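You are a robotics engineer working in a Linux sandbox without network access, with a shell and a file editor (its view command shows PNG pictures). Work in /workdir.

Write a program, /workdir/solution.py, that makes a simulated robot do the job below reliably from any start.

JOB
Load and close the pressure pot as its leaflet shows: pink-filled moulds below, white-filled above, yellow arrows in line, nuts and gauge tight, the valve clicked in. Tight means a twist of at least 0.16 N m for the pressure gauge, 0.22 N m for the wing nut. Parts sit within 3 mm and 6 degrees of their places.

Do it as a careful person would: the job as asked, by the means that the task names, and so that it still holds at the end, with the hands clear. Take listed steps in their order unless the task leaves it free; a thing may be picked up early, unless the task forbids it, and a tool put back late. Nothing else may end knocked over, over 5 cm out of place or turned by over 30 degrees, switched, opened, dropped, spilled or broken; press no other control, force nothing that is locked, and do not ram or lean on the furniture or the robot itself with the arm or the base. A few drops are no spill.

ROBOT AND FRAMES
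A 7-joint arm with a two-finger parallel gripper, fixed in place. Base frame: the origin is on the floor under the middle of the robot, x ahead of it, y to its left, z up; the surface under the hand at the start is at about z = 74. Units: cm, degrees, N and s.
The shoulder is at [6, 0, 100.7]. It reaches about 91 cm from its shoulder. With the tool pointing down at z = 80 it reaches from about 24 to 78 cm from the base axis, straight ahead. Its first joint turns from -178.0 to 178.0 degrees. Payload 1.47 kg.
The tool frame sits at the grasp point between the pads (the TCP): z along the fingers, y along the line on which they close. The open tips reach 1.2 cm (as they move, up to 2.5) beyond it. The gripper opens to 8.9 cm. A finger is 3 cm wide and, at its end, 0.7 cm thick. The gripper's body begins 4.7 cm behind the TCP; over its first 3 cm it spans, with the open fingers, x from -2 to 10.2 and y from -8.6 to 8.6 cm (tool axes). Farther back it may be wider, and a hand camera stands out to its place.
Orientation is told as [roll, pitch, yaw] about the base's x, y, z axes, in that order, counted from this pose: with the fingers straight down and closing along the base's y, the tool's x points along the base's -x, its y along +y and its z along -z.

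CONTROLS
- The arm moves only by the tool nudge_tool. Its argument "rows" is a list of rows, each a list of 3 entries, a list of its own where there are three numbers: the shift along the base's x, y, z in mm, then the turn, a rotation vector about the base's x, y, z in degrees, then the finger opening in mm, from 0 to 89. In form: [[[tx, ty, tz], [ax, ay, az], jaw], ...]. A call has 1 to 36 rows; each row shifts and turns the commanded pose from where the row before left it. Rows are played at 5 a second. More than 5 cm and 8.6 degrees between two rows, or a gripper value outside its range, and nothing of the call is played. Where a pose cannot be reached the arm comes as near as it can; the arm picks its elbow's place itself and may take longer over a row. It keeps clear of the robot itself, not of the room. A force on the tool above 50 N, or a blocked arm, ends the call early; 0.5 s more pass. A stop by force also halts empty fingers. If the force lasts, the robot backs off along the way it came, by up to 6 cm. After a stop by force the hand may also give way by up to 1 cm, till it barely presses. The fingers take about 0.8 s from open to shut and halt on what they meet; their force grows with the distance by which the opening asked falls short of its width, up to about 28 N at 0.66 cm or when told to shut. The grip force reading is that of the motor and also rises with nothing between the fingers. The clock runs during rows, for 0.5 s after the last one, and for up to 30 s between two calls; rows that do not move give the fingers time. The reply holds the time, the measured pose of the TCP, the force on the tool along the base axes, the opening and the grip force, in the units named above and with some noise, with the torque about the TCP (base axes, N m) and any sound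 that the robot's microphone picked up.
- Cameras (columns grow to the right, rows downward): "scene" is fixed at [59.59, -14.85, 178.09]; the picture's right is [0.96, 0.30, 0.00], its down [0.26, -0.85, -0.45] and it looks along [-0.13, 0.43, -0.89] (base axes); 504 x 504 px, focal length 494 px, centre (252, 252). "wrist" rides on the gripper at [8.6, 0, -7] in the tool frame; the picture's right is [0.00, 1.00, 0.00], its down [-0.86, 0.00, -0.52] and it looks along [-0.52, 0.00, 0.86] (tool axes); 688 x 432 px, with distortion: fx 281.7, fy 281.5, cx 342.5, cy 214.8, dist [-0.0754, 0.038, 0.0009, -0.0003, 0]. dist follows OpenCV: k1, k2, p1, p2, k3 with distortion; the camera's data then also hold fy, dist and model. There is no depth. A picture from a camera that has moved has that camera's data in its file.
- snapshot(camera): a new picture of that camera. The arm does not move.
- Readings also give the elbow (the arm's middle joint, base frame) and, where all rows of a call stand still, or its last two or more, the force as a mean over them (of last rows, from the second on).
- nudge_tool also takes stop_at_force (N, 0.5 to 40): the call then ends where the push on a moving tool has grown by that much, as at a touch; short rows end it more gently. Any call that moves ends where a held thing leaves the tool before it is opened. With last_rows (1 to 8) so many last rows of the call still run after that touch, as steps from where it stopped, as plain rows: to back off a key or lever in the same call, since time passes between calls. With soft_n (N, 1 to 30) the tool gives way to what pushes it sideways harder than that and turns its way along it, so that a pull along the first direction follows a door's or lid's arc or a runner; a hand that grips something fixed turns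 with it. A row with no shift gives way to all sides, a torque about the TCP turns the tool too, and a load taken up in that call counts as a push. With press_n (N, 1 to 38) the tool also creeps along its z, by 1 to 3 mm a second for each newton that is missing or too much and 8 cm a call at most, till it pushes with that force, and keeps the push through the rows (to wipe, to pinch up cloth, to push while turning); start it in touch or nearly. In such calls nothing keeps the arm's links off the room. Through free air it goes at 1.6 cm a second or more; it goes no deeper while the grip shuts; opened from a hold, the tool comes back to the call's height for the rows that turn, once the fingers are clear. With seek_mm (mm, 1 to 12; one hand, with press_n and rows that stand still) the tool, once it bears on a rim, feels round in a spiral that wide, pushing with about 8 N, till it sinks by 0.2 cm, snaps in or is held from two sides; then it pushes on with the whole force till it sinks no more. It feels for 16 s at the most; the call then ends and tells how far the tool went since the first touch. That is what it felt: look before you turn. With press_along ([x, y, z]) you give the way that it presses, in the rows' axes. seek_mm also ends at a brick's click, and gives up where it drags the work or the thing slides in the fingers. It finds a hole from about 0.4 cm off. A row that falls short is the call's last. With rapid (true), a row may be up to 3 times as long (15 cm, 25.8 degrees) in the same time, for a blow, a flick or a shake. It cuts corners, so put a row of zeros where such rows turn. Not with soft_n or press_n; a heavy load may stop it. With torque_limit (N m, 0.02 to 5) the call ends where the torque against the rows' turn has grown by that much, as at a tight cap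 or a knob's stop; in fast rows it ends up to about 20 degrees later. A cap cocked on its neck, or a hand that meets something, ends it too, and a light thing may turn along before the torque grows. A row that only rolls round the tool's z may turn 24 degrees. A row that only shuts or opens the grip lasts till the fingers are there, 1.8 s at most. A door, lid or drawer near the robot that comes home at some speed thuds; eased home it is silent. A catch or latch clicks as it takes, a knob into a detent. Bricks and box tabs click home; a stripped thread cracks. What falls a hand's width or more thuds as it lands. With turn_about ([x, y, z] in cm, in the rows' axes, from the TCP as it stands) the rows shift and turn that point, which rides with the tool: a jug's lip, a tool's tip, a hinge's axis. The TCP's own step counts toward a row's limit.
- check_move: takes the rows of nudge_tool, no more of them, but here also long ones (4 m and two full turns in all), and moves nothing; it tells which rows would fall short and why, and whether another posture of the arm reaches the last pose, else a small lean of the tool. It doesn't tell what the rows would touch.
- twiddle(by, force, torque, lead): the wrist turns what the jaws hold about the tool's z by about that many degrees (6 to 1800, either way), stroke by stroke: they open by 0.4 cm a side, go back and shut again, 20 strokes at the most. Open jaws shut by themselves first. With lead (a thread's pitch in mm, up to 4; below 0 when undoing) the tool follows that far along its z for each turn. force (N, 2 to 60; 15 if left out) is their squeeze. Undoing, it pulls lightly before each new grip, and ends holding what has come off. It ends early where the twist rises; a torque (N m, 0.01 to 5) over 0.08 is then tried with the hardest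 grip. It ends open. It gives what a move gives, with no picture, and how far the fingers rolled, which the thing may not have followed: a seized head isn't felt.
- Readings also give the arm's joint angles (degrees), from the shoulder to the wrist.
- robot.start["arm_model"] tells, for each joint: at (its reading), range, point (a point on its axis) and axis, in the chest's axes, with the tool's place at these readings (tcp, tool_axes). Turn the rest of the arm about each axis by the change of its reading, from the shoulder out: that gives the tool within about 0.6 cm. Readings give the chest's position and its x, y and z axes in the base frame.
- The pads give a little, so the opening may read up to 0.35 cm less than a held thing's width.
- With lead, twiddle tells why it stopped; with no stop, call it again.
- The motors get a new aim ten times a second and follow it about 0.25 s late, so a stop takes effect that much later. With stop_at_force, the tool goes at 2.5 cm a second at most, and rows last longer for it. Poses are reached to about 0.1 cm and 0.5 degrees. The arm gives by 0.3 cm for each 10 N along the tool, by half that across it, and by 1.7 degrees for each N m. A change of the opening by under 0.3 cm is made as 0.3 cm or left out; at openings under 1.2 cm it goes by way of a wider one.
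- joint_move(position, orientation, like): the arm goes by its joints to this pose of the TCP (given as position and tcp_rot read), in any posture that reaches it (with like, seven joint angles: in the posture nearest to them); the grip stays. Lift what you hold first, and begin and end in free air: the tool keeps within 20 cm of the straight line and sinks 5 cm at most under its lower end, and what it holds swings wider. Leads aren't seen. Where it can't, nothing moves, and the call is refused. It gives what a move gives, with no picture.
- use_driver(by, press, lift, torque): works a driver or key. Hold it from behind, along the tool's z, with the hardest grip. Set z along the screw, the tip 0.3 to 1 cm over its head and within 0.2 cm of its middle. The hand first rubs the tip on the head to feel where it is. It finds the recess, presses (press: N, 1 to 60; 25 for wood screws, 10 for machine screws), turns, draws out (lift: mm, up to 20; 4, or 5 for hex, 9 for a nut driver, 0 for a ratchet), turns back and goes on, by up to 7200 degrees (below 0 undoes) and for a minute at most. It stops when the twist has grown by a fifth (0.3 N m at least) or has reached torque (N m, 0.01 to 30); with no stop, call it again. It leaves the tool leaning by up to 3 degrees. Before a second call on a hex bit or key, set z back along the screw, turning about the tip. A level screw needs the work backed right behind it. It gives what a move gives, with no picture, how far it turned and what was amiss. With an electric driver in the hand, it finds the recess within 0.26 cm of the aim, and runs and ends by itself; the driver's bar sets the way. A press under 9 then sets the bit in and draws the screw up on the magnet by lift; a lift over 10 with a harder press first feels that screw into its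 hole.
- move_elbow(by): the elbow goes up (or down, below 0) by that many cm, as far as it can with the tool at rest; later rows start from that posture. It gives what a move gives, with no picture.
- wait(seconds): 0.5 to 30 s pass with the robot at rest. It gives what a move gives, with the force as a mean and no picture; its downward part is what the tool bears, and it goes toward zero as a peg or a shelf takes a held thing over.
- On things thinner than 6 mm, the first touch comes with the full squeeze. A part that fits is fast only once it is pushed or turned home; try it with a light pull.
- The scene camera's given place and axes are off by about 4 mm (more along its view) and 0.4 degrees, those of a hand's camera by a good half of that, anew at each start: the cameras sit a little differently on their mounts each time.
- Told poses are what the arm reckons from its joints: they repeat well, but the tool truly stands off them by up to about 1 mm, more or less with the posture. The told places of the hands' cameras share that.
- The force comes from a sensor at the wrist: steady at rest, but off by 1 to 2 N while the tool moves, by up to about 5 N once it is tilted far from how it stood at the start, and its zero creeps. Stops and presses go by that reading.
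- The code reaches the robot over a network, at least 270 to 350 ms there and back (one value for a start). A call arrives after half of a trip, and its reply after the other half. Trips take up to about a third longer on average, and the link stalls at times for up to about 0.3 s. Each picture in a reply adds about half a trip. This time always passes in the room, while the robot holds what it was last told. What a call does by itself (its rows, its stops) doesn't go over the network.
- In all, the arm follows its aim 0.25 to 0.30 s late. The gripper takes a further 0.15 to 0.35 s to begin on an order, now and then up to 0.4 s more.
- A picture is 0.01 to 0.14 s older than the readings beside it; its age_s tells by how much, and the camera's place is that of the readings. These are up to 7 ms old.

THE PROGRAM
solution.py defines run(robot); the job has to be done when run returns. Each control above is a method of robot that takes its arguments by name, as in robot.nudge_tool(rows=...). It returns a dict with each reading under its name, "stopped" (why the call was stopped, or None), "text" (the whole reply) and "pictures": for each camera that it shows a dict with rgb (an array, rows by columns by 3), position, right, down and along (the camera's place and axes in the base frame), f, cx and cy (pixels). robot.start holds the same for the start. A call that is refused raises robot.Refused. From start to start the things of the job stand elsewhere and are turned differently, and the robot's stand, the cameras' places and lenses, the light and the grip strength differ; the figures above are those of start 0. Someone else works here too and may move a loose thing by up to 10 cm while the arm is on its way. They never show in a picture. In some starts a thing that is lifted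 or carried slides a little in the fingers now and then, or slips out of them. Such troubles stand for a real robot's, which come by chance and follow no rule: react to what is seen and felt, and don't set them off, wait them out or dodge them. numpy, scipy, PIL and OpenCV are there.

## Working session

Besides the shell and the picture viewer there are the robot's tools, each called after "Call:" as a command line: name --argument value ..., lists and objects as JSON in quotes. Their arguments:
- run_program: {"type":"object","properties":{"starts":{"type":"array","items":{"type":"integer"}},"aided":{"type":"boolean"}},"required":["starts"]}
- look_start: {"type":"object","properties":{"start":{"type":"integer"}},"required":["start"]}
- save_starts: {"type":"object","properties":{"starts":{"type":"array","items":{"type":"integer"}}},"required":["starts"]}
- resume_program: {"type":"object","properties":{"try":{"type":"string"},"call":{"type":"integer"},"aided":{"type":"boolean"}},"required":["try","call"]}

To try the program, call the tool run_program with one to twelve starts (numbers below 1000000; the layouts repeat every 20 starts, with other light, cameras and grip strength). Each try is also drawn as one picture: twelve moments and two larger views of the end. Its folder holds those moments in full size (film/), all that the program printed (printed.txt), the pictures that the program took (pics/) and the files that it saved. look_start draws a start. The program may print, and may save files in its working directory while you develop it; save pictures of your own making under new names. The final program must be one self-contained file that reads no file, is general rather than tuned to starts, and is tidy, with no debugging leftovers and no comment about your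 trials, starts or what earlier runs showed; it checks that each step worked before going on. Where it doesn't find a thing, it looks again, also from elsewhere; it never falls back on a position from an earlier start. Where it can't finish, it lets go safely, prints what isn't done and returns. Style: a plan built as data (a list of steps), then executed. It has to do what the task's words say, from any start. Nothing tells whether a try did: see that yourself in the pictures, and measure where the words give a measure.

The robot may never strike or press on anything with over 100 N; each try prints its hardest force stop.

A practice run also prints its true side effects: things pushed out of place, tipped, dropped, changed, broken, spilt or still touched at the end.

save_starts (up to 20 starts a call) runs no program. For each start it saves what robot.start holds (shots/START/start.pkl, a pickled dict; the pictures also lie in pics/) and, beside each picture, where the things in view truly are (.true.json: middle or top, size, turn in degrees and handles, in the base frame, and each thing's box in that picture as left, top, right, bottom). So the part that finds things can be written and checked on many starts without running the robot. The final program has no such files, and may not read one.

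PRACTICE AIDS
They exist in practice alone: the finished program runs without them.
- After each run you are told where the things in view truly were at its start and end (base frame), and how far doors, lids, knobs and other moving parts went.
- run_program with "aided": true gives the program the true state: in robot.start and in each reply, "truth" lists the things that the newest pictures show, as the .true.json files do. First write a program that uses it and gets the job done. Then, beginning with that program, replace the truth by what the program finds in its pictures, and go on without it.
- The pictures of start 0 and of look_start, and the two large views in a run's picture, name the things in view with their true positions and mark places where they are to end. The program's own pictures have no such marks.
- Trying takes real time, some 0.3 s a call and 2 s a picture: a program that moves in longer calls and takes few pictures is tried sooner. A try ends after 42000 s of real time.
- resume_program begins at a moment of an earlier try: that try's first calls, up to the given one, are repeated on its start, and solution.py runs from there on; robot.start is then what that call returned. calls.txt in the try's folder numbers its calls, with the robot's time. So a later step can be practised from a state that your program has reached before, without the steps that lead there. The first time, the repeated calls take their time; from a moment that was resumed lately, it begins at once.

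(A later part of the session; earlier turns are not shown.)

```bash
cd /workdir && cat src/3_parts.py src/4_arm.py
```

```text
# ---------------------------------------------------------------- the parts

Grip = namedtuple('Grip', 'pose width opening squeeze cost final')
"""A way to hold a part: the tool's pose in the part's frame, the jaws' openings, and whether it serves to fit it."""

UPRIGHT = np.eye(4)
ALL_ROUND = range(0, 360, 15)


def pinches(point, width, opening, yaws, tilts, reach, rest=UPRIGHT, squeeze=0.0, cost=0.0, final=True, offset=0.0):
    """Grips from above on a resting part, with the fingertips `reach` lower than the pinched point.

    At yaw 0 the jaws close along y; a tilt above 0 leans the hand so that its camera comes on top.
    """
    grips = []
    for yaw, tilt in zip(*grid(yaws, tilts)):
        sine, cosine = abs(np.sin(np.radians(tilt))), np.cos(np.radians(tilt))
        depth = min(reach / (sine + cosine), PAD_HALF)
        on_pad = shift(np.sign(tilt) * (PAD_HALF - depth) + offset, 0, depth - tip_reach(width))
        pose = inverse(rest) @ shift(*point) @ turn(Z, yaw) @ turn(Y, tilt) @ HAND_DOWN @ on_pad
        grips.append(Grip(pose, width, opening, squeeze, cost + abs(tilt) / (60 if tilt > 0 else 40), final))
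    return grips


def wall_pinches(radius, height, width, opening, reach):
    grips = pinches((0, radius, height), width, opening, (0, 180), (0, 20, 40), reach)
    return [grip._replace(pose=turn(Z, yaw) @ grip.pose, final=grip.cost < 0.5) for yaw in ALL_ROUND for grip in grips]


class Kind:
    """A kind of thing. Its origin is the middle of its underside as assembled, with z up.

    `rests` are the ways in which it may lie on the table, `stages` those in which it can be put down,
    and `period` is the turn about z after which it is the same again (0: any).
    """

    def __init__(self, name, solids, grips=(), period=360, rests=(UPRIGHT,), stages=None):
        self.name, self.solids, self.grips, self.period = name, solids, grips, period
        self.rests, self.stages = rests, stages or rests
        self.skin = skin_of(solids, 0.15)
        self.rough_skin = skin_of(solids, 0.7)
        self.middle = (self.skin.min(0) + self.skin.max(0)) / 2
        self.radius = length(self.skin - self.middle).max()
        self.small = self.radius < 3.5


STUDS = [(5.8, 7.8), (-5.8, -7.8), (-5.8, 7.8), (5.8, -7.8)]
PLATE_TOP, DISC_TOP, STUD_TOP, SHELF_TOP, LID_TOP, PORT_TOP = 1.05, 1.72, 10.8, 3.0, 0.5, 1.95
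TRAY_X, PORT_Y, VALVE_HEIGHT = 3.3, 4.6, 3.85
LEGS = [(x, y) for x in (1.6, -1.6) for y in (5.7, -5.7)]


def tray_rims(z):
    return [Solid(oval(2.36, 4.56, x), z, z + 0.3, 'black', 'dark', oval(2.1, 4.3, x)) for x in (TRAY_X, -TRAY_X)]


def lying(height, angle=90):
    return shift(z=height) @ turn(X, angle)


BASE = Kind(
    'base',
    [Solid(rectangle(-8, 9.2, 9.2), 0, PLATE_TOP, 'blue', 'blue', flat=True),
     Solid(arrow(7.76, 9.17), PLATE_TOP, PLATE_TOP + 0.02, 'yellow', 'yellow'),
     Solid(circle(6.9), PLATE_TOP, DISC_TOP, 'grey')] + tray_rims(DISC_TOP)
    + [Solid(circle(0.74, x, y), DISC_TOP, DISC_TOP + 0.3, 'black', 'dark', circle(0.44, x, y)) for x, y in LEGS]
    + [Solid(circle(0.4, x, y), PLATE_TOP, STUD_TOP) for x, y in STUDS])
FILLS = (1.9, -1.9)
ACROSS = dict(width=3.85, opening=4.7, yaws=(90, 270), squeeze=3.45)


def mould_solids(bottom):
    return ([Solid(oval(1.88, 4.11, power=3.55), bottom, 1.52, 'magenta', 'magenta')]
            + [Solid(side * egg(1.55, 1.35, 0.09, 1.9), 1.53, 1.56, 'fill', 'green') for side in (1, -1)])


MOULD_IN_TRAY = Kind('mould', mould_solids(0.35))
MOULD = Kind(
    'mould', mould_solids(0),
    [grip for y in (0, 2.5, -2.5) for grip in pinches((0, y, 1.1), tilts=(0, 15, 30), reach=0.6, cost=abs(y) / 5, **ACROSS)]
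    + pinches((0, 0, 1.0), tilts=(-25, 30, 45), reach=0.8, final=False, **ACROSS)
    + pinches((0, 0, 1.0), 8.25, WIDE_OPEN, (0, 180), (0, 20, 40), 0.8, squeeze=7.8, cost=2, final=False), 180)
SHELF = Kind(
    'shelf',
    [Solid(circle(6.6), SHELF_TOP - 0.3, SHELF_TOP, 'white', 'blue', flat=True),
     Solid(circle(0.62), SHELF_TOP, 5.7, 'black', 'dark')] + tray_rims(SHELF_TOP)
    + [Solid(circle(0.35, x, y), 0, SHELF_TOP - 0.3) for x, y in LEGS],
    pinches((0, 0, 4.9), 1.25, 3.0, ALL_ROUND, (0, 15, 30), 1.2), 180)
BARREL = Kind(
    'barrel', [Solid(circle(7.6), 0, 7.5, 'glass', 'glass', circle(7.0))], wall_pinches(7.25, 6.6, 0.72, 2.2, 1.0), 0)
SEAL = Kind(
    'seal', [Solid(circle(8.2), 0, 1.08, 'red', 'red', circle(6.88), flat=True)], wall_pinches(7.5, 0.7, 1.42, 2.8, 0.55), 0)
LID = Kind(
    'lid',
    [Solid(rectangle(-8, 8, 9.2), 0, LID_TOP, 'blue', 'blue', flat=True),
     Solid(arrow(6.52, 7.93), LID_TOP, LID_TOP + 0.02, 'yellow', 'yellow'),
     Solid(circle(1.18), LID_TOP, 2.8, 'black', 'yellow')]
    + [Solid(circle(0.9, 0, y), LID_TOP, PORT_TOP, 'brass', 'yellow', circle(0.38, 0, y), True) for y in (PORT_Y, -PORT_Y)]
    + [Solid(circle(0.48, x, y), LID_TOP - 0.02, LID_TOP, None, 'yellow') for x, y in STUDS],
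    pinches((0, 0, 2.0), 2.37, 3.8, ALL_ROUND, (0, 15, 30), 1.2))
WING = np.array([(0.71, 0.23), (1.72, 0.78), (1.88, 1.87), (1.74, 2.1), (1.5, 2.18), (1.0, 2.17), (0.71, 1.33)])
NUT_FLAT, NUT_PROPPED, VALVE_FLAT, GAUGE_FLAT = lying(0.8), lying(1.25, 120), lying(1.1), lying(2.1)
NUT = Kind(
    'wing nut',
    [Solid(circle(0.8), 0, 1.2, 'steel', 'shiny', circle(0.42))]
    + [Solid(WING, -0.195, 0.195, 'steel', 'shiny', frame=turn(Z, yaw) @ turn(X, 90)) for yaw in (0, 180)],
    pinches((0, 0, 0.8), 1.6, 3.0, (0, 180), (0,), 0.55) + pinches((0, 0, 0.8), 1.6, 3.0, (0, 180), (15, 30), 0.6)
    + pinches((0, -1.85, 0.8), 3.8, 5.0, (90, 270), (-25, 0, 20, 35, 48, 60), 0.67, NUT_FLAT, final=False)
    + pinches((0, -1.1, 0.8), 2.2, 3.6, (0, 180), (0,), 0.67, NUT_FLAT, cost=0.7, final=False)
    + pinches((0, -1.65, 0.36), 3.8, 5.0, (90, 270), (-20, 0, 20), 0.23, NUT_PROPPED, cost=1.5, final=False),
    180, (UPRIGHT, NUT_FLAT, NUT_PROPPED), (UPRIGHT, NUT_FLAT))
VALVE = Kind(
    'valve',
    [Solid(circle(0.35), 0, 1.05, 'brass', 'yellow'), Solid(circle(0.86), 1.05, 2.3, 'brass', 'yellow'),
     Solid(circle(1.08), 2.3, VALVE_HEIGHT, 'red', 'red')],
    pinches((0, -3.05, 1.1), 2.17, 3.6, (90, 270), (52, 58), 0.95, VALVE_FLAT)
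    + pinches((0, -3.05, 1.1), 2.17, 3.6, (90, 270), (45,), 0.95, VALVE_FLAT, cost=1)
    + pinches((0, -3.05, 1.1), 2.17, 3.6, (90, 270), (-30, -15, 0, 15, 30), 0.95, VALVE_FLAT, final=False)
    + pinches((0, -1.95, 1.1), 3.9, 5.1, (0, 180), (0, 20, 35, 50), 0.95, VALVE_FLAT, cost=0.7, final=False),
    0, (VALVE_FLAT,))
GAUGE = Kind(
    'gauge',
    [Solid(circle(0.35), 0, 0.9, None, 'yellow'), Solid(circle(0.65), 0.9, 1.8, 'brass'),
     Solid(circle(2.1), 1.8, 3.68, 'black', 'dark'), Solid(circle(1.86), 3.68, 3.7, 'white', 'light')],
    pinches((0, 0, 2.9), 4.12, 5.4, ALL_ROUND, (0, 15, 30, 45), 1.0)
    + pinches((0, -2.75, 2.1), 4.12, 5.4, (90, 270), (-30, -15, 0, 15, 30, 45, 58), 1.1, GAUGE_FLAT, cost=0.3),
    0, (UPRIGHT, GAUGE_FLAT), (GAUGE_FLAT,))
BLOCK = Kind('drilled block', [Solid(rectangle(-6, 6, 2.5), 0, 1.8, 'wood', 'wood')], period=180)
LEAFLET = Kind('leaflet', [Solid(rectangle(0, 30, 21), 0, 0.04, 'white', 'paper', frame=turn(Y, -62))])


class Seat:
    """A part's place in the pot, told from the part in the seat `support`.

    `depth` is how far the part goes down between close neighbours, `lean` how far it may lean there,
    and `any_yaw` lets it be turned any way.
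    """

    def __init__(self, kind, support, place, depth, lean=3, any_yaw=False, pink=False):
        self.kind, self.support, self.place, self.depth = kind, support, shift(*place), depth
        self.lean, self.period, self.pink = lean, 0 if any_yaw else kind.period, pink


BASE_SEAT = Seat(BASE, None, (0, 0, 0), 0)
LOWER_TRAYS = [Seat(MOULD, BASE_SEAT, (x, 0, DISC_TOP), 0.3, 8, pink=True) for x in (-TRAY_X, TRAY_X)]
SHELF_SEAT = Seat(SHELF, BASE_SEAT, (0, 0, DISC_TOP), 0.3)
UPPER_TRAYS = [Seat(MOULD, SHELF_SEAT, (x, 0, SHELF_TOP), 0.3, 8) for x in (-TRAY_X, TRAY_X)]
BARREL_SEAT = Seat(BARREL, BASE_SEAT, (0, 0, 1.15), 5.2)
SEAL_SEAT = Seat(SEAL, BASE_SEAT, (0, 0, 7.95), 0.7)
LID_SEAT = Seat(LID, BASE_SEAT, (0, 0, 9.12), 1.7)
NUT_SEATS = [Seat(NUT, LID_SEAT, (x, y, 1.36), 0.35, 10, any_yaw=True) for x, y in STUDS]
VALVE_PORT = Seat(VALVE, LID_SEAT, (0, PORT_Y, 1.36), 0.6, 17)
VALVE_HOME = Seat(VALVE, LID_SEAT, (0, PORT_Y, 0.88), 1.1, 5)
GAUGE_PORT = Seat(GAUGE, LID_SEAT, (0, -PORT_Y, 1.45), 0.5, 10)


class Thing:
    """One thing on the table. `seat` is set once it sits in the pot."""

    def __init__(self, kind, pose=None):
        self.kind, self.pose, self.seat, self.pinkness, self.turned = kind, pose, None, 0.0, 0.0

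    @property
    def middle(self):
        return carry(self.pose, self.kind.middle[None])[0]

    @property
    def lowest(self):
        return carry(self.pose, self.kind.skin)[:, 2].min()

    @property
    def pink(self):
        return self.pinkness > 0.25


# ---------------------------------------------------------------- the arm

class Chain:
    """Kinematics of the arm. The third joint is held, which keeps the elbow up."""

    def __init__(self, start):
        model = start['arm_model']
        chest = shift(*start['chest position'])
        chest[:3, :3] = Rotation.from_matrix(np.transpose(start['chest axes'])).as_matrix()
        self.tool = shift(*model['tcp'])
        self.tool[:3, :3] = Rotation.from_matrix(np.transpose(model['tool_axes'])).as_matrix()
        self.tool = chest @ self.tool
        self.at, self.limits = np.array(model['at']), np.array(model['range'])
        self.points = carry(chest, np.array(model['point']))
        self.axes = unit(np.array(model['axis']) @ chest[:3, :3].T)
        self.shoulder = self.points[0]
        bends = np.tile(self.at, (180, 1))
        bends[:, 3] = np.linspace(*self.limits[3], 180)
        self.limits[3, 0] = bends[length(self.forward(bends)[1][:, 5] - self.shoulder).argmax(), 3]

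    def forward(self, joints):
        """Tool poses, joint places and joint axes for each row of joint angles."""
        angles = np.radians(joints - self.at)[..., None, None]
        cross = np.cross(np.eye(3), self.axes[:, None])
        steps = np.tile(np.eye(4), joints.shape + (1, 1))
        steps[..., :3, :3] = np.eye(3) + np.sin(angles) * cross + (1 - np.cos(angles)) * (cross @ cross)
        steps[..., :3, 3] = self.points - (steps[..., :3, :3] @ self.points[..., None])[..., 0]
        for joint in range(1, 7):
            steps[:, joint] = steps[:, joint - 1] @ steps[:, joint]
        places = (steps[..., :3, :3] @ self.points[..., None])[..., 0] + place_of(steps)
        return steps[:, 6] @ self.tool, places, (steps[..., :3, :3] @ self.axes[..., None])[..., 0]

    def first_guess(self, poses):
        joints = np.tile([0.0, 20, 0, 80, 0, 60, 0], (len(poses), 1))
        joints[:, 0] = heading(place_of(poses) - 24.7 * poses[:, :3, 2] - self.shoulder)
        tool = self.forward(joints)[0]
        swing = unit(np.cross(poses[:, :3, 2], tool[:, :3, 2])) * angle_between(poses[:, :3, 2], tool[:, :3, 2])[:, None]
        joints[:, 6] = heading((inverse(tool) @ spin(swing) @ poses)[:, :3, 0])
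        return joints

    def solve(self, poses, near=None):
        """Joint angles for tool poses, and the degrees that each posture has to spare (below 0: out of reach)."""
        joints = self.first_guess(poses) if near is None else np.tile(near, (len(poses), 1)).astype(float)
        miss = np.zeros(len(poses))
        busy = np.arange(len(poses))
        for _ in range(40):
            tool, places, axes = self.forward(joints[busy])
            twist = rotation_vector(poses[busy, :3, :3] @ np.swapaxes(tool[:, :3, :3], 1, 2))
            error = np.c_[place_of(poses[busy]) - place_of(tool), 20 * np.radians(twist)]
            slopes = np.concatenate([np.cross(axes, place_of(tool)[:, None] - places), 20 * axes], 2)
            slopes[:, 2] = 0
            gram = np.swapaxes(slopes, 1, 2) @ slopes + 0.5 * np.eye(6)
            step = np.degrees(slopes @ np.linalg.solve(gram, error[..., None]))[..., 0]
            joints[busy] += step * np.minimum(1, 20 / (np.abs(step).max(1, keepdims=True) + 1e-9))
            joints[:, 3] = np.maximum(joints[:, 3], self.limits[3, 0] + 3)
            miss[busy] = length(error)
            busy = busy[miss[busy] > 0.01]
            if not len(busy):
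                break
        if near is None:
            joints[:, 6] = wrapped(joints[:, 6])
        spare = np.minimum(joints - self.limits[:, 0], self.limits[:, 1] - joints).min(1)
        return joints, np.where(miss < 0.05, spare, -1.0)


class Arm:
    """The robot's controls. Keeps the commanded pose (`aim`) beside the measured one (`pose`)."""

    def __init__(self, robot):
        self.robot = robot
        self.chain = Chain(robot.start)
        self.jaw, self.lost_hold = WIDE_OPEN, False
        self.read(robot.start)
        self.aim = self.pose

    def read(self, reply):
        self.pose = shift(*reply['position'])
        self.pose[:3, :3] = Rotation.from_euler('xyz', reply['tcp_rot'], degrees=True).as_matrix() @ HAND_DOWN[:3, :3]
        self.joints = np.array(reply['joint angles'], float)
        self.force, self.torque = np.array(reply['ft_force']), np.array(reply['ft_torque'])
        self.width = reply['grip_width']
        self.stopped = reply.get('stopped')
        self.text = reply.get('text', '')
        self.lost_hold = self.lost_hold or 'left the tool' in self.text

    def follow(self, poses, **options):
        """Goes through the poses, one row each. True if no stop came on the way."""
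        for first in range(0, len(poses), 36):
            part = np.array(poses[first:first + 36])
            before = np.concatenate([[self.aim], part[:-1]])
            shifts, turns = 10 * (place_of(part) - place_of(before)), rotation_vector(part @ inverse(before))
            rows = [[s.round(4).tolist(), t.round(5).tolist(), 10 * float(self.jaw)] for s, t in zip(shifts, turns)]
            self.read(self.robot.nudge_tool(rows=rows, **options))
            self.aim = self.pose if self.stopped or 'press_n' in options else part[-1]
            if self.stopped:
                return False
        return True

    def steps_to(self, start, goal, step=3.0):
        turning = length(rotation_vector(goal @ inverse(start)))
        return between(start, goal, int(max(apart(start, goal) / step, turning / 7)) + 1)

    def go(self, goal, step=3.0, **options):
        return self.follow(self.steps_to(self.aim, goal, step), **options)

    def close_in(self, goal, step=3.0, **options):
        """Like `go`, but makes up for what the measured pose lacks of the commanded one."""
        return self.go(goal @ inverse(self.pose) @ self.aim, step, **options)

    def push_down(self, goal, force):
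        """Pushes down toward the goal step by step, making up for how the arm gives sideways.

        Ends there, at the force or at a click, and then eases off.
        """
        for _ in range(25):
            x, y, z = place_of(goal - self.pose)
            if self.force[2] > force or z > 0 or not self.go(shift(x, y, -0.22) @ self.aim) or 'snap' in self.text:
                break
        self.go(self.pose, 1.0)

    def swing(self, goal, joints):
        """Goes to the goal by the joints. True if no stop came on the way."""
        angles = Rotation.from_matrix((goal @ HAND_DOWN)[:3, :3]).as_euler('xyz', degrees=True)
        self.read(self.robot.joint_move(position=place_of(goal).tolist(), orientation=angles.tolist(),
                                        like=joints.tolist()))
        self.aim = self.pose if self.stopped else goal
        return not self.stopped

    def set_jaw(self, opening):
        self.jaw = float(np.clip(opening, 0, WIDE_OPEN))
        self.follow([self.aim])
        self.lost_hold = False

    def rest(self, seconds=0.5):
        self.read(self.robot.wait(seconds=seconds))

    def picture(self, camera='wrist'):
        return self.robot.snapshot(camera=camera)['pictures'][camera]
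```

```bash
cd /workdir && cat src/5_vision.py src/6_room.py
```

```text
# ---------------------------------------------------------------- seeing

# Each colour as (low, high, softness) of log red/green, log blue/green and log brightness, counted from the table's.
COLOURS = {
    'table': ((-0.008, 0.015, 0.012), (-0.025, 0.02, 0.025), (-0.9, 0.5, 0.2)),
    'steel': ((-0.09, -0.03, 0.02), (0.085, 0.19, 0.03), (-0.9, 0.7, 0.2)),
    'glass': ((-0.08, -0.028, 0.01), (-0.02, 0.045, 0.015), (-0.5, 0.5, 0.2)),
    'white': ((-0.09, 0.0, 0.03), (0.08, 0.2, 0.03), (-0.1, 1.0, 0.15)),
    'grey': ((-0.11, -0.04, 0.04), (0.1, 0.2, 0.04), (-0.6, 0.6, 0.2)),
    'black': ((-0.2, 0.05, 0.06), (0.0, 0.3, 0.08), (-4.0, -0.8, 0.3)),
    'blue': ((-0.6, -0.2, 0.05), (0.38, 0.8, 0.08), (-1.5, 0.4, 0.2)),
    'magenta': ((0.4, 1.4, 0.15), (0.6, 1.6, 0.15), (-1.6, 0.4, 0.2)),
    'fill': ((-0.08, 0.36, 0.06), (0.08, 0.36, 0.05), (-0.3, 1.0, 0.2)),
    'pink': ((0.17, 0.4, 0.06), (0.18, 0.36, 0.06), (-0.4, 0.6, 0.2)),
    'red': ((0.5, 1.4, 0.15), (-0.2, 0.12, 0.08), (-1.6, 0.3, 0.2)),
    'yellow': ((0.0, 0.18, 0.08), (-1.5, -0.4, 0.15), (-0.6, 0.5, 0.2)),
    'brass': ((0.0, 0.3, 0.1), (-1.3, -0.35, 0.12), (-1.6, 0.5, 0.2)),
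    'wood': ((0.14, 0.24, 0.03), (-0.32, -0.15, 0.04), (-1.1, 0.0, 0.2)),
}
# Each edge channel as weights of red, green and blue, scaled so that a clear edge is a step of about 1.
# Shiny metal may be lighter or darker than its surroundings, so any step in either of two channels counts there.
CHANNELS = {
    'blue': [(-3, 0, 3)], 'yellow': [(1.5, 1.5, -3)], 'magenta': [(1.5, -3, 1.5)], 'green': [(-1, 2, -1)],
    'red': [(3, -3, 0)], 'dark': [(-1, -1, -1)], 'light': [(1, 1, 1)], 'paper': [(-10, 0, 10)],
    'glass': [(-30, 25, 5)], 'wood': [(5, 0, -5)], 'shiny': [(0.8, 0.8, 0.8), (-7, 0, 7)],
}


def tones(rgb):
    level = np.log(cv2.GaussianBlur(rgb.astype(np.float32), (0, 0), 0.9) + 8)
    return np.dstack([level[..., 0] - level[..., 1], level[..., 2] - level[..., 1], np.log(np.exp(level).mean(2))])


def table_tone(pictures):
    """The commonest bright colour in the pictures, which is the table's."""
    pixels = np.vstack([tones(picture['rgb'])[:260:2, ::2].reshape(-1, 3) for picture in pictures])
    pixels = pixels[pixels[:, 2] > np.median(pixels[:, 2]) - 0.5]
    counts, reds, blues = np.histogram2d(pixels[:, 0], pixels[:, 1], 200, [(-0.4, 0.6), (-0.7, 0.3)])
    red, blue = np.unravel_index(cv2.GaussianBlur(counts, (0, 0), 1.5).argmax(), counts.shape)
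    return np.median(pixels[length(pixels[:, :2] - [reds[red], blues[blue]]) < 0.025], 0)


class Eye:
    """What is learnt about the wrist camera: the table's colour in it, and how far it sits off its told place."""

    def __init__(self, pictures):
        self.table_tone = table_tone(pictures)
        tint = np.exp([self.table_tone[0], 0, self.table_tone[1]])
        self.table_rgb = (tint / tint.mean() * np.exp(self.table_tone[2]) - 8).astype(np.float32)
        self.mount = np.eye(4)


class View:
    """One picture of the wrist camera."""

    def __init__(self, picture, eye, opening):
        self.picture, self.eye, self.cache = picture, eye, {}
        self.told = shift(*picture['position'])
        axes = np.transpose([picture['right'], picture['down'], picture['along']])
        self.told[:3, :3] = Rotation.from_matrix(axes).as_matrix()
        self.tones = tones(picture['rgb']) - eye.table_tone
        self.open = np.pad(np.ones(np.subtract(self.tones.shape[:2], 6), np.float32), 3)
        self.hide(finger_solids(opening) + BODY[:1], inverse(CAMERA @ eye.mount))

    @property
    def camera(self):
        return self.told @ self.eye.mount

    def pixels(self, local):
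        """Where points given in the camera's axes show in the picture."""
        lens = self.picture
        k1, k2, p1, p2, k3 = lens['dist']
        depth = np.maximum(local[..., 2], 0.01)
        x, y = np.clip(local[..., 0] / depth, -3, 3), np.clip(local[..., 1] / depth, -3, 3)
        r = x * x + y * y
        gain = 1 + r * (k1 + r * (k2 + r * k3))
        return np.stack([lens['cx'] + lens['f'] * (x * gain + 2 * p1 * x * y + p2 * (r + 2 * x * x)),
                         lens['cy'] + lens['fy'] * (y * gain + 2 * p2 * x * y + p1 * (r + 2 * y * y))], -1)

    def project(self, points):
        return self.pixels(carry(inverse(self.camera), points))

    def hide(self, solids, pose):
        """Leaves out the pixels that the solids cover; the pose is given in the camera's axes."""
        covered = np.zeros(self.open.shape, np.uint8)
        for piece in (piece for solid in solids if solid.colour != 'glass' for piece in solid.convex_pieces()):
            corners = self.pixels(carry(pose, piece))
            cv2.fillConvexPoly(covered, cv2.convexHull(np.clip(corners, -2000, 2000).astype(np.int32)), 1)
        self.open = self.open * (1 - cv2.dilate(covered, np.ones((5, 5))))

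    def without(self, things):
        view = copy(self)
        for thing in things:
            view.hide(thing.kind.solids, inverse(self.camera) @ thing.pose)
        return view

    def likeness(self, colour):
        if colour not in self.cache:
            low, high, softness = np.transpose(COLOURS[colour])
            excess = np.maximum(np.maximum(low - self.tones, self.tones - high), 0) / softness
            self.cache[colour] = np.exp(-0.5 * np.sum(excess ** 2, 2)).astype(np.float32)
        return self.cache[colour]

    def share(self, colour, points):
        """How well the points have the colour; None if most of them are hidden."""
        at = self.project(points).T[::-1]
        shown = map_coordinates(self.open, at, order=0)
        return None if shown.mean() < 0.5 else np.average(map_coordinates(self.likeness(colour), at, order=1), weights=shown)

    def steps(self, name, lines):
        """The steps of a channel along bundles of lines in the picture, each across 2.5 pixels."""
        if (name,) not in self.cache:
            layers = [self.picture['rgb'] / self.eye.table_rgb @ np.float32(weights) for weights in CHANNELS[name]]
            self.cache[name,] = [cv2.GaussianBlur(layer, (0, 0), 1.5 if name == 'glass' else 0.7) for layer in layers]
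        profiles = np.array([map_coordinates(layer, np.moveaxis(lines, -1, 0)[::-1], order=1, mode='nearest').mean(2)
                             for layer in self.cache[name,]])
        steps = profiles[..., :-10] - profiles[..., 10:]
        return steps[0] if len(steps) == 1 else np.linalg.norm(steps, axis=0)


@lru_cache(None)
def top_marks(kind, rest):
    """What a resting thing shows from above: for each colour, the points that have it."""
    cell = 0.1 if kind.radius < 5 else 0.2
    solids = [solid for solid in kind.solids if solid.colour]
    skins = [carry(kind.rests[rest] @ shift(*-kind.middle * [1, 1, 0]), solid.skin(0.7 * cell)) for solid in solids]
    points, owner = np.vstack(skins), np.repeat(np.arange(len(skins)), [len(skin) for skin in skins])
    order = np.argsort(points[:, 2], kind='stable')
    half = int((np.abs(points[:, :2]).max() + 2) / cell)
    rows, columns = np.transpose(np.round(points[order, :2] / cell).astype(int) + half)
    top, height = np.full((2 * half + 1,) * 2, -1), np.zeros((2 * half + 1,) * 2)
    top[rows, columns], height[rows, columns] = owner[order], points[order, 2]
    gap, nearest = distance_transform_edt(~binary_fill_holes(top >= 0), cell, return_indices=True)
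    names = np.where(top >= 0, np.array([solid.colour for solid in solids])[top], '')
    names = np.where((gap > 0.2) & (gap < 0.7 + kind.radius / 15), 'table', names)
    height = height[tuple(nearest)]
    spots = np.dstack([(np.indices(top.shape).transpose(1, 2, 0) - half) * cell, height])
    return {name: spots[(names == name) & (height < 8)] for name in np.unique(names) if name}


class TopMap:
    """Several views laid over each other as a map seen from above, for any colour and height."""

    def __init__(self, views, low, high, cell):
        self.views, self.low, self.cell = views, np.array(low[:2], float), cell
        self.spots = np.stack(np.meshgrid(*[np.arange(a, b, cell) for a, b in zip(low[:2], high[:2])], indexing='ij'), -1)
        self.pixels, self.layers = {}, {}

    def layer(self, colour, height):
        if height not in self.pixels:
            points = np.dstack([self.spots, np.full(self.spots.shape[:2], TABLE + height)])
            self.pixels[height] = [view.project(points.reshape(-1, 3)).reshape(self.spots.shape).astype(np.float32)
                                   for view in self.views]
        if (colour, height) not in self.layers:
            pairs = list(zip(self.views, self.pixels[height]))
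            seen = sum(cv2.remap(view.open, at, None, cv2.INTER_LINEAR) for view, at in pairs)
            alike = sum(cv2.remap(view.likeness(colour) * view.open, at, None, cv2.INTER_LINEAR) for view, at in pairs)
            self.layers[colour, height] = (alike + 0.002) / (seen + 0.01)
        return self.layers[colour, height]

    def share(self, colour, points):
        """For each spot of the map, how well the points have the colour if they are put there."""
        half = int(np.abs(points[:, :2]).max() / self.cell) + 1
        index = np.round(points[:, :2] / self.cell).astype(int) + half
        spacing = 0.4 if np.ptp(points[:, 2]) < 3 else 2.0
        levels = np.round(points[:, 2] / spacing) * spacing
        total = 0
        for level in np.unique(levels):
            kernel = np.zeros((2 * half + 1,) * 2, np.float32)
            np.add.at(kernel, tuple(index[levels == level].T), 1 / len(points))
            total = total + cv2.filter2D(self.layer(colour, round(level, 1)), -1, kernel, borderType=cv2.BORDER_CONSTANT)
        return total

    def search(self, kind, rest, count=1, floor=0.0, yaws=None):
        """The best places for a kind of thing in one of its rests, `floor` over the table, as (score, pose)."""
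        lie = kind.rests[rest]
        if yaws is None:
            period = kind.period if lie[2, 2] > 0.9 else 360
            yaws = np.linspace(0, period, int(period / np.clip(150 * self.cell / kind.radius, 3, 15)) + 1, endpoint=False)
        moves = shift(z=floor) @ turn(Z, yaws)
        best, choice = np.zeros(self.spots.shape[:2], np.float32), np.zeros(self.spots.shape[:2], int)
        for index, move in enumerate(moves):
            shares = [self.share(colour, carry(move, points)) for colour, points in top_marks(kind, rest).items()
                      if colour != 'table' or floor == 0]
            score = np.exp(np.mean(np.log(np.maximum(shares, 0) + 0.01), 0))
            choice[score > best], best = index, np.maximum(best, score)
        found = []
        for _ in range(count):
            spot = np.unravel_index(best.argmax(), best.shape)
            pose = shift(*self.spots[spot], TABLE) @ moves[choice[spot]] @ lie @ shift(*-kind.middle * [1, 1, 0])
            found.append((float(best[spot]), pose))
            best[length(self.spots - self.spots[spot]) < 2.5 + kind.radius / 4] = 0
        return found


Fit = namedtuple('Fit', 'pose support samples')
Edges = namedtuple('Edges', 'points tangents face_a face_b outward channel')


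def solid_edges(solid, spacing):
    """Groups of (points, tangent, one face's normal, the other's, outward direction) along a solid's edges."""
    for line, sign in ((solid.outline, 1), (solid.hole, -1)):
        if line is None:
            continue
        normals = np.c_[sign * outward_normals(line), np.zeros(len(line))]
        flat, side = along_outline(line, spacing)
        top, bottom = (np.c_[flat, np.full(len(flat), z)] for z in (solid.z1, solid.z0))
        wall, run = normals[side], np.cross(Z, normals[side])
        if solid.flat or solid.edge == 'shiny':
            yield top, run, Z, 0 * Z, wall
        if solid.edge == 'shiny':
            yield bottom, run, -Z, 0 * Z, wall
        elif sign < 0 and not solid.flat:
            yield top, run, -wall, 0 * Z, wall
            yield bottom, run, wall, 0 * Z, wall
        if sign > 0 and not solid.flat:
            yield top, run, Z, wall, wall + Z
            yield bottom, run, -Z, wall, wall - Z
            before = np.roll(normals, 1, 0)
            for z in np.arange(solid.z0 + 0.15, solid.z1 - 0.1, spacing):
                yield np.c_[line, np.full(len(line), z)], Z, before, normals, before + normals


@lru_cache(None)
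def edges_of(kind):
    """Samples of a kind's edges. One shows as an outline where just one of its two faces looks at the camera."""
    pieces = []
    for solid in (solid for solid in kind.solids if solid.edge):
        for points, *directions in solid_edges(solid, min(0.6, kind.radius / 12)):
            directions = [np.broadcast_to(d, points.shape) @ solid.frame[:3, :3].T for d in directions]
            points = carry(solid.frame, points)
            bare = np.ones(len(points), bool)
            for other in (other for other in kind.solids if other is not solid and other.colour == solid.colour):
                beside = carry(inverse(other.frame), points + 0.08 * unit(directions[-1]))
                bare &= ~(other.covers(beside[:, :2]) & (beside[:, 2] > other.z0) & (beside[:, 2] < other.z1))
            pieces.append([field[bare] for field in (points, *directions, np.full(len(points), solid.edge))])
    return Edges(*map(np.concatenate, zip(*pieces)))


def trace_edges(kind, pose, view, reach):
    """Looks for each outline sample within `reach` pixels of where the pose puts it.

    Gives the samples, where they were found, the normals of the search and the steps in brightness.
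    """
    edges = edges_of(kind)
    camera = place_of(inverse(pose) @ view.camera)
    sight = camera - edges.points
    shown = np.flatnonzero((np.sum(sight * edges.face_a, 1) > 0) != (np.sum(sight * edges.face_b, 1) > 0))
    for solid in (solid for solid in kind.solids if solid.colour and not solid.ring and solid.z1 - solid.z0 > 0.25):
        shown = shown[~solid.blocks(edges.points[shown], camera)]
    at = view.project(carry(pose, edges.points[shown]))
    free = map_coordinates(view.open, at.T[::-1], order=0) > 0
    shown, at = shown[free], at[free]
    along = unit(view.project(carry(pose, edges.points[shown] + 0.01 * edges.tangents[shown])) - at)
    normals = along[:, ::-1] * [1, -1]
    normals *= np.sign(np.sum((view.project(carry(pose, edges.points[shown] + 0.01 * edges.outward[shown])) - at) * normals, 1))[:, None]
    offsets = np.arange(-reach - 1.5, reach + 1.51, 0.25)
    lines = at[:, None, None] + offsets[:, None, None] * normals[:, None, None] + np.array([-1.2, 0, 1.2])[:, None] * along[:, None, None]
    offsets = offsets[5:-5]
    steps = np.zeros((len(shown), len(offsets)))
    for name in np.unique(edges.channel[shown]):
        steps[edges.channel[shown] == name] = view.steps(name, lines[edges.channel[shown] == name])
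    peak = (steps * (1 - 0.3 * (offsets / reach) ** 2)).argmax(1) if len(shown) else np.zeros(0, int)
    near = np.exp(-0.5 * ((offsets - offsets[peak, None]) / 1.0) ** 2) * np.maximum(steps, 1e-6) ** 4
    found = at + (near @ offsets / near.sum(1))[:, None] * normals
    strength = np.where((peak > 0) & (peak < len(offsets) - 1), steps[np.arange(len(shown)), peak], 0)
    return edges.points[shown], found, normals, np.clip((strength - 0.1) / 0.3, 0, 1)


ON_TABLE = (1.0, 1.0, 0.0, 0.0, 0.0, 10.0)
FREE = (1.0, 1.0, 1.0, 8.0, 8.0, 10.0)
MOUNT_PLAY = (0.3, 0.3, 0.3, 0.3, 0.3, 0.3)


def fit_resting(kind, pose, views, scale=1.0, **options):
    """Fits a thing that rests on a level surface. A nut that lies flat may have rolled, which is left out of its pose."""
    play = scale * np.array(ON_TABLE)
    if kind is not NUT:
        return fit_edges(kind, pose, views, play, **options)
    flat = abs(pose[2, 2]) < 0.2
    pivot = shift(*carry(pose, kind.middle[None])[0]) @ turn(Z, heading(pose[:3, 2]))
    starts = [pivot @ turn(Z, yaw * scale) @ inverse(pivot) @ pose @ turn(Z, roll)
              for yaw, roll in zip(*grid((0, -12, 12), (0, -17, 17) if flat else (0,)))]
    best = max((fit_edges(kind, start, views, play + [0, 0, 0, 4 * flat, 0, 0], pivot, **options) for start in starts),
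               key=lambda fit: fit.support)
    return best._replace(pose=best.pose @ turn(Z, -wrapped(heading(best.pose[2, 1::-1]), 180))) if flat else best


def fit_edges(kind, pose, views, play=ON_TABLE, pivot=None, reaches=(7, 4, 2.5, 2), calibrate=False):
    """Moves the pose till the kind's outlines lie on those in the views.

    `play` tells how far it may shift and turn along the axes of `pivot`; with `calibrate` the camera's mount
    is fitted too. Gives the pose, the share of the outline that the views confirm, and the samples in view.
    """
    pivot = shift(*carry(pose, kind.middle[None])[0]) if pivot is None else pivot
    eye, start = views[0].eye, inverse(pivot) @ pose
    scales = np.r_[play, MOUNT_PLAY if calibrate else ()]
    values = np.zeros(len(scales))

    def apply(values):
        if calibrate:
            eye.mount = small_move(values[6:] * scales[6:])
        return pivot @ small_move(values[:6] * scales[:6]) @ start

    def misses(values, traces):
        pose = apply(values)
        return np.concatenate([np.sum((view.project(carry(pose, points)) - found) * normals, 1)
                               for view, (points, found, normals, _) in zip(views, traces)])

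    for reach in reaches:
        traces = [trace_edges(kind, apply(values), view, reach) for view in views]
        trust = np.concatenate([trace[3] for trace in traces])
        if len(trust) < 8:
            return Fit(pose, 0.0, 0)
        now = misses(values, traces)
        slopes = np.transpose([misses(values + 0.01 * probe, traces) - now for probe in np.eye(len(values))]) / 0.01
        change = np.zeros(len(values))
        for spread in np.geomspace(reach / 2, max(reach / 6, 0.5), 6):
            weights = trust / (1 + ((now + slopes @ change) / spread) ** 2)
            change = -np.linalg.solve((slopes.T * weights) @ slopes + 2 * np.eye(len(values)), (slopes.T * weights) @ now + 2 * values)
        values = values + change
    support = np.mean(trust * (np.abs(misses(values, traces)) < 1.2))
    return Fit(apply(values), float(support), len(trust))


# ---------------------------------------------------------------- free space

class Relief:
    """The heights of the known things over the table, widened by several margins."""

    CELL, STEP = 0.2, 0.125
    CORNER, SIZE = np.array([-50.0, -90.0]), (900, 1100)
    MARGINS = (0.0, 0.3, 0.7, 1.5, 3.0)

    def __init__(self, things):
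        heights = np.zeros(self.SIZE, np.uint8)
        for thing in things:
            points = carry(thing.pose, thing.kind.skin)
            levels = np.clip(np.round((points[:, 2] - TABLE) / self.STEP), 1, 220).astype(np.uint8)
            np.maximum.at(heights, self.cells(points), levels)
        self.layers = []
        for margin in self.MARGINS:
            size = 2 * int(np.ceil(margin / self.CELL)) + 1
            wide = cv2.dilate(heights, cv2.getStructuringElement(cv2.MORPH_ELLIPSE, (size, size)))
            self.layers.append(np.where(wide > 0, wide + np.uint8(margin / self.STEP), 0))

    def cells(self, points):
        index = ((points[..., :2] - self.CORNER) / self.CELL).astype(np.int32)
        return np.clip(index[..., 0], 0, self.SIZE[0] - 1), np.clip(index[..., 1], 0, self.SIZE[1] - 1)

    def margin(self, points):
        """The widest margin that each set of points (n, m, 3) keeps; -1 where it would touch."""
        result = np.full(len(points), -1.0)
        cells, levels = self.cells(points), (points[..., 2] - TABLE) / self.STEP
        for margin, layer in zip(self.MARGINS, self.layers):
            result[np.all(levels > layer[cells] + 0.7, 1)] = margin
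        return result


BALL = np.vstack([[0, 0, -1.0], np.c_[circle(0.7)[::3], np.full(8, -0.7)], np.c_[circle(1.0)[::2], np.zeros(12)]])


def link_points(chain, joints):
    """Points under the wrist and the forearm."""
    places = chain.forward(joints)[1]
    centres = np.stack([places[:, 6], places[:, 5], (places[:, 5] * 2 + places[:, 3]) / 3], 1)
    return (centres[:, :, None] + 5.5 * BALL).reshape(len(joints), -1, 3)


class Mover:
    """Moves the hand through the free space over the table."""

    def __init__(self, arm):
        self.arm, self.chain = arm, arm.chain

    def rate(self, poses, hand, relief):
        """The margin that the arm keeps at each pose, its joint angles there and their degrees to spare."""
        joints, spare = self.chain.solve(poses)
        margin = np.full(len(poses), -1.0)
        for batch in np.array_split(np.flatnonzero(spare > 8), len(poses) // 400 + 1):
            if len(batch):
                points = np.concatenate([carry(poses[batch], hand), link_points(self.chain, joints[batch])], 1)
                margin[batch] = relief.margin(points)
        return margin, joints, spare

    def ascents(self, pose, joints, heights):
        """For each height, a pose over this one that the arm reaches (drawn in if need be), or None."""
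        level, pull = grid(heights, [0, 3, 6, 10, 15])
        inward = unit((self.chain.shoulder - place_of(pose)) * [1, 1, 0])
        poses = shift(pull * inward[0], pull * inward[1], np.maximum(level - pose[2, 3], 0)) @ pose
        solved, spare = self.chain.solve(poses, joints)
        good = (spare > 3).reshape(len(heights), -1)
        first = np.arange(len(heights)) * good.shape[1] + good.argmax(1)
        return [(poses[i], solved[i]) if ok else None for i, ok in zip(first, good.any(1))]

    def way_up(self, pose, top):
        """Poses from a low pose to one over it, straight up at first."""
        knee = raised(pose, min(top[2, 3] - pose[2, 3], 3.0))
        legs = [self.arm.steps_to(a, b, 2.0) for a, b in ((pose, knee), (knee, top)) if apart(a, b) > 0.01]
        return np.concatenate([[pose]] + legs)

    def route(self, goal, relief, body):
        """The lowest way up, across by the joints, and down on which the points `body` keep well clear."""
        joints, spare = self.chain.solve(goal[None])
        if spare[0] < 0:
            raise Trouble('the place is out of reach')
        heights, best = TABLE + np.arange(8, 40, 2.0), None
        for up, down in zip(self.ascents(self.arm.aim, self.arm.joints, heights), self.ascents(goal, joints[0], heights)):
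            if up is None or down is None:
                continue
            rise, fall = self.way_up(self.arm.aim, up[0]), self.way_up(goal, down[0])
            path = np.linspace(up[1], down[1], int(np.abs(up[1] - down[1]).max() / 2) + 8)
            points = np.concatenate([carry(self.chain.forward(path)[0], body), link_points(self.chain, path)], 1)
            margin = min(relief.margin(points).min(), (points[..., 2].min() - TABLE) / 5)
            slanted = [pose for way in (rise, fall) for pose in way if length(place_of(pose - way[0])[:2]) > 0.1]
            if slanted:
                margin = min(margin, 2 * relief.margin(carry(np.array(slanted), body)).min())
            if best is None or margin > best[0]:
                best = margin, rise[1:], path, fall[-2::-1]
            if margin >= 1.5:
                break
        if best is None or best[0] < 0.3:
            raise Trouble('there is no free way for the arm')
        return best[1:]

    def cross(self, path):
        """Follows a straight line in the joints, in pieces on which the tool stays near its chord. True if no stop came."""
        poses = self.chain.forward(path)[0]
        places, half = place_of(poses), len(path) // 2
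        bulge = length(places - np.linspace(places[0], places[-1], len(path))).max()
        if bulge < 16 and places[:, 2].min() > places[[0, -1], 2].min() - 3:
            try:
                return self.arm.swing(poses[-1], path[-1])
            except self.arm.robot.Refused:
                if half < 6:
                    raise
        return self.cross(path[:half + 1]) and self.cross(path[half:])

    def travel(self, goal, relief, opening=None, load=None):
        """Takes the hand to the goal: empty, with the jaws going to `opening`, or with the points `load` in it."""
        arm = self.arm
        body = hand_skin(round(arm.width, 1) if opening is None else max(opening, arm.jaw))
        rise, path, fall = self.route(goal, relief, body if load is None else np.vstack([body, load]))
        done = arm.follow(rise)
        if done and opening is not None and opening > arm.jaw:
            arm.set_jaw(opening)
        done = done and self.cross(path)
        if done and opening is not None and opening < arm.jaw:
            arm.set_jaw(opening)
        if not (done and arm.follow(fall, stop_at_force=12)):
            raise Trouble(arm.stopped)

    def viewpoint(self, target, distance, relief, slant=0, side=0):
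        """A free pose from which the wrist camera sees the target, about `slant` degrees off the vertical
        and turned about `side` degrees from the outward direction."""
        outward = heading(target - self.chain.shoulder)
        yaw, lean, scale = grid(np.arange(-150, 151, 15), [-30, -15, 0, 15, 30], [1, 1.2, 1.5])
        poses = turn(Z, outward + 180 + yaw) @ turn(Y, 31 - lean) @ HAND_DOWN
        cameras = poses @ CAMERA
        poses[:, :3, 3] = target - cameras[:, :3, 2] * distance * scale[:, None] - place_of(cameras)
        margin, _, spare = self.rate(poses, hand_skin(WIDE_OPEN), relief)
        cost = np.abs(yaw - side) / 60 + np.abs(lean - slant) / 20 + 4 * (scale - 1) + 10 / np.maximum(spare, 1)
        cost[(margin < 3) | (poses[:, 2, 3] < TABLE + 5)] = np.inf
        if not np.isfinite(cost.min()):
            raise Trouble('there is no place to look from')
        return poses[cost.argmin()]
```

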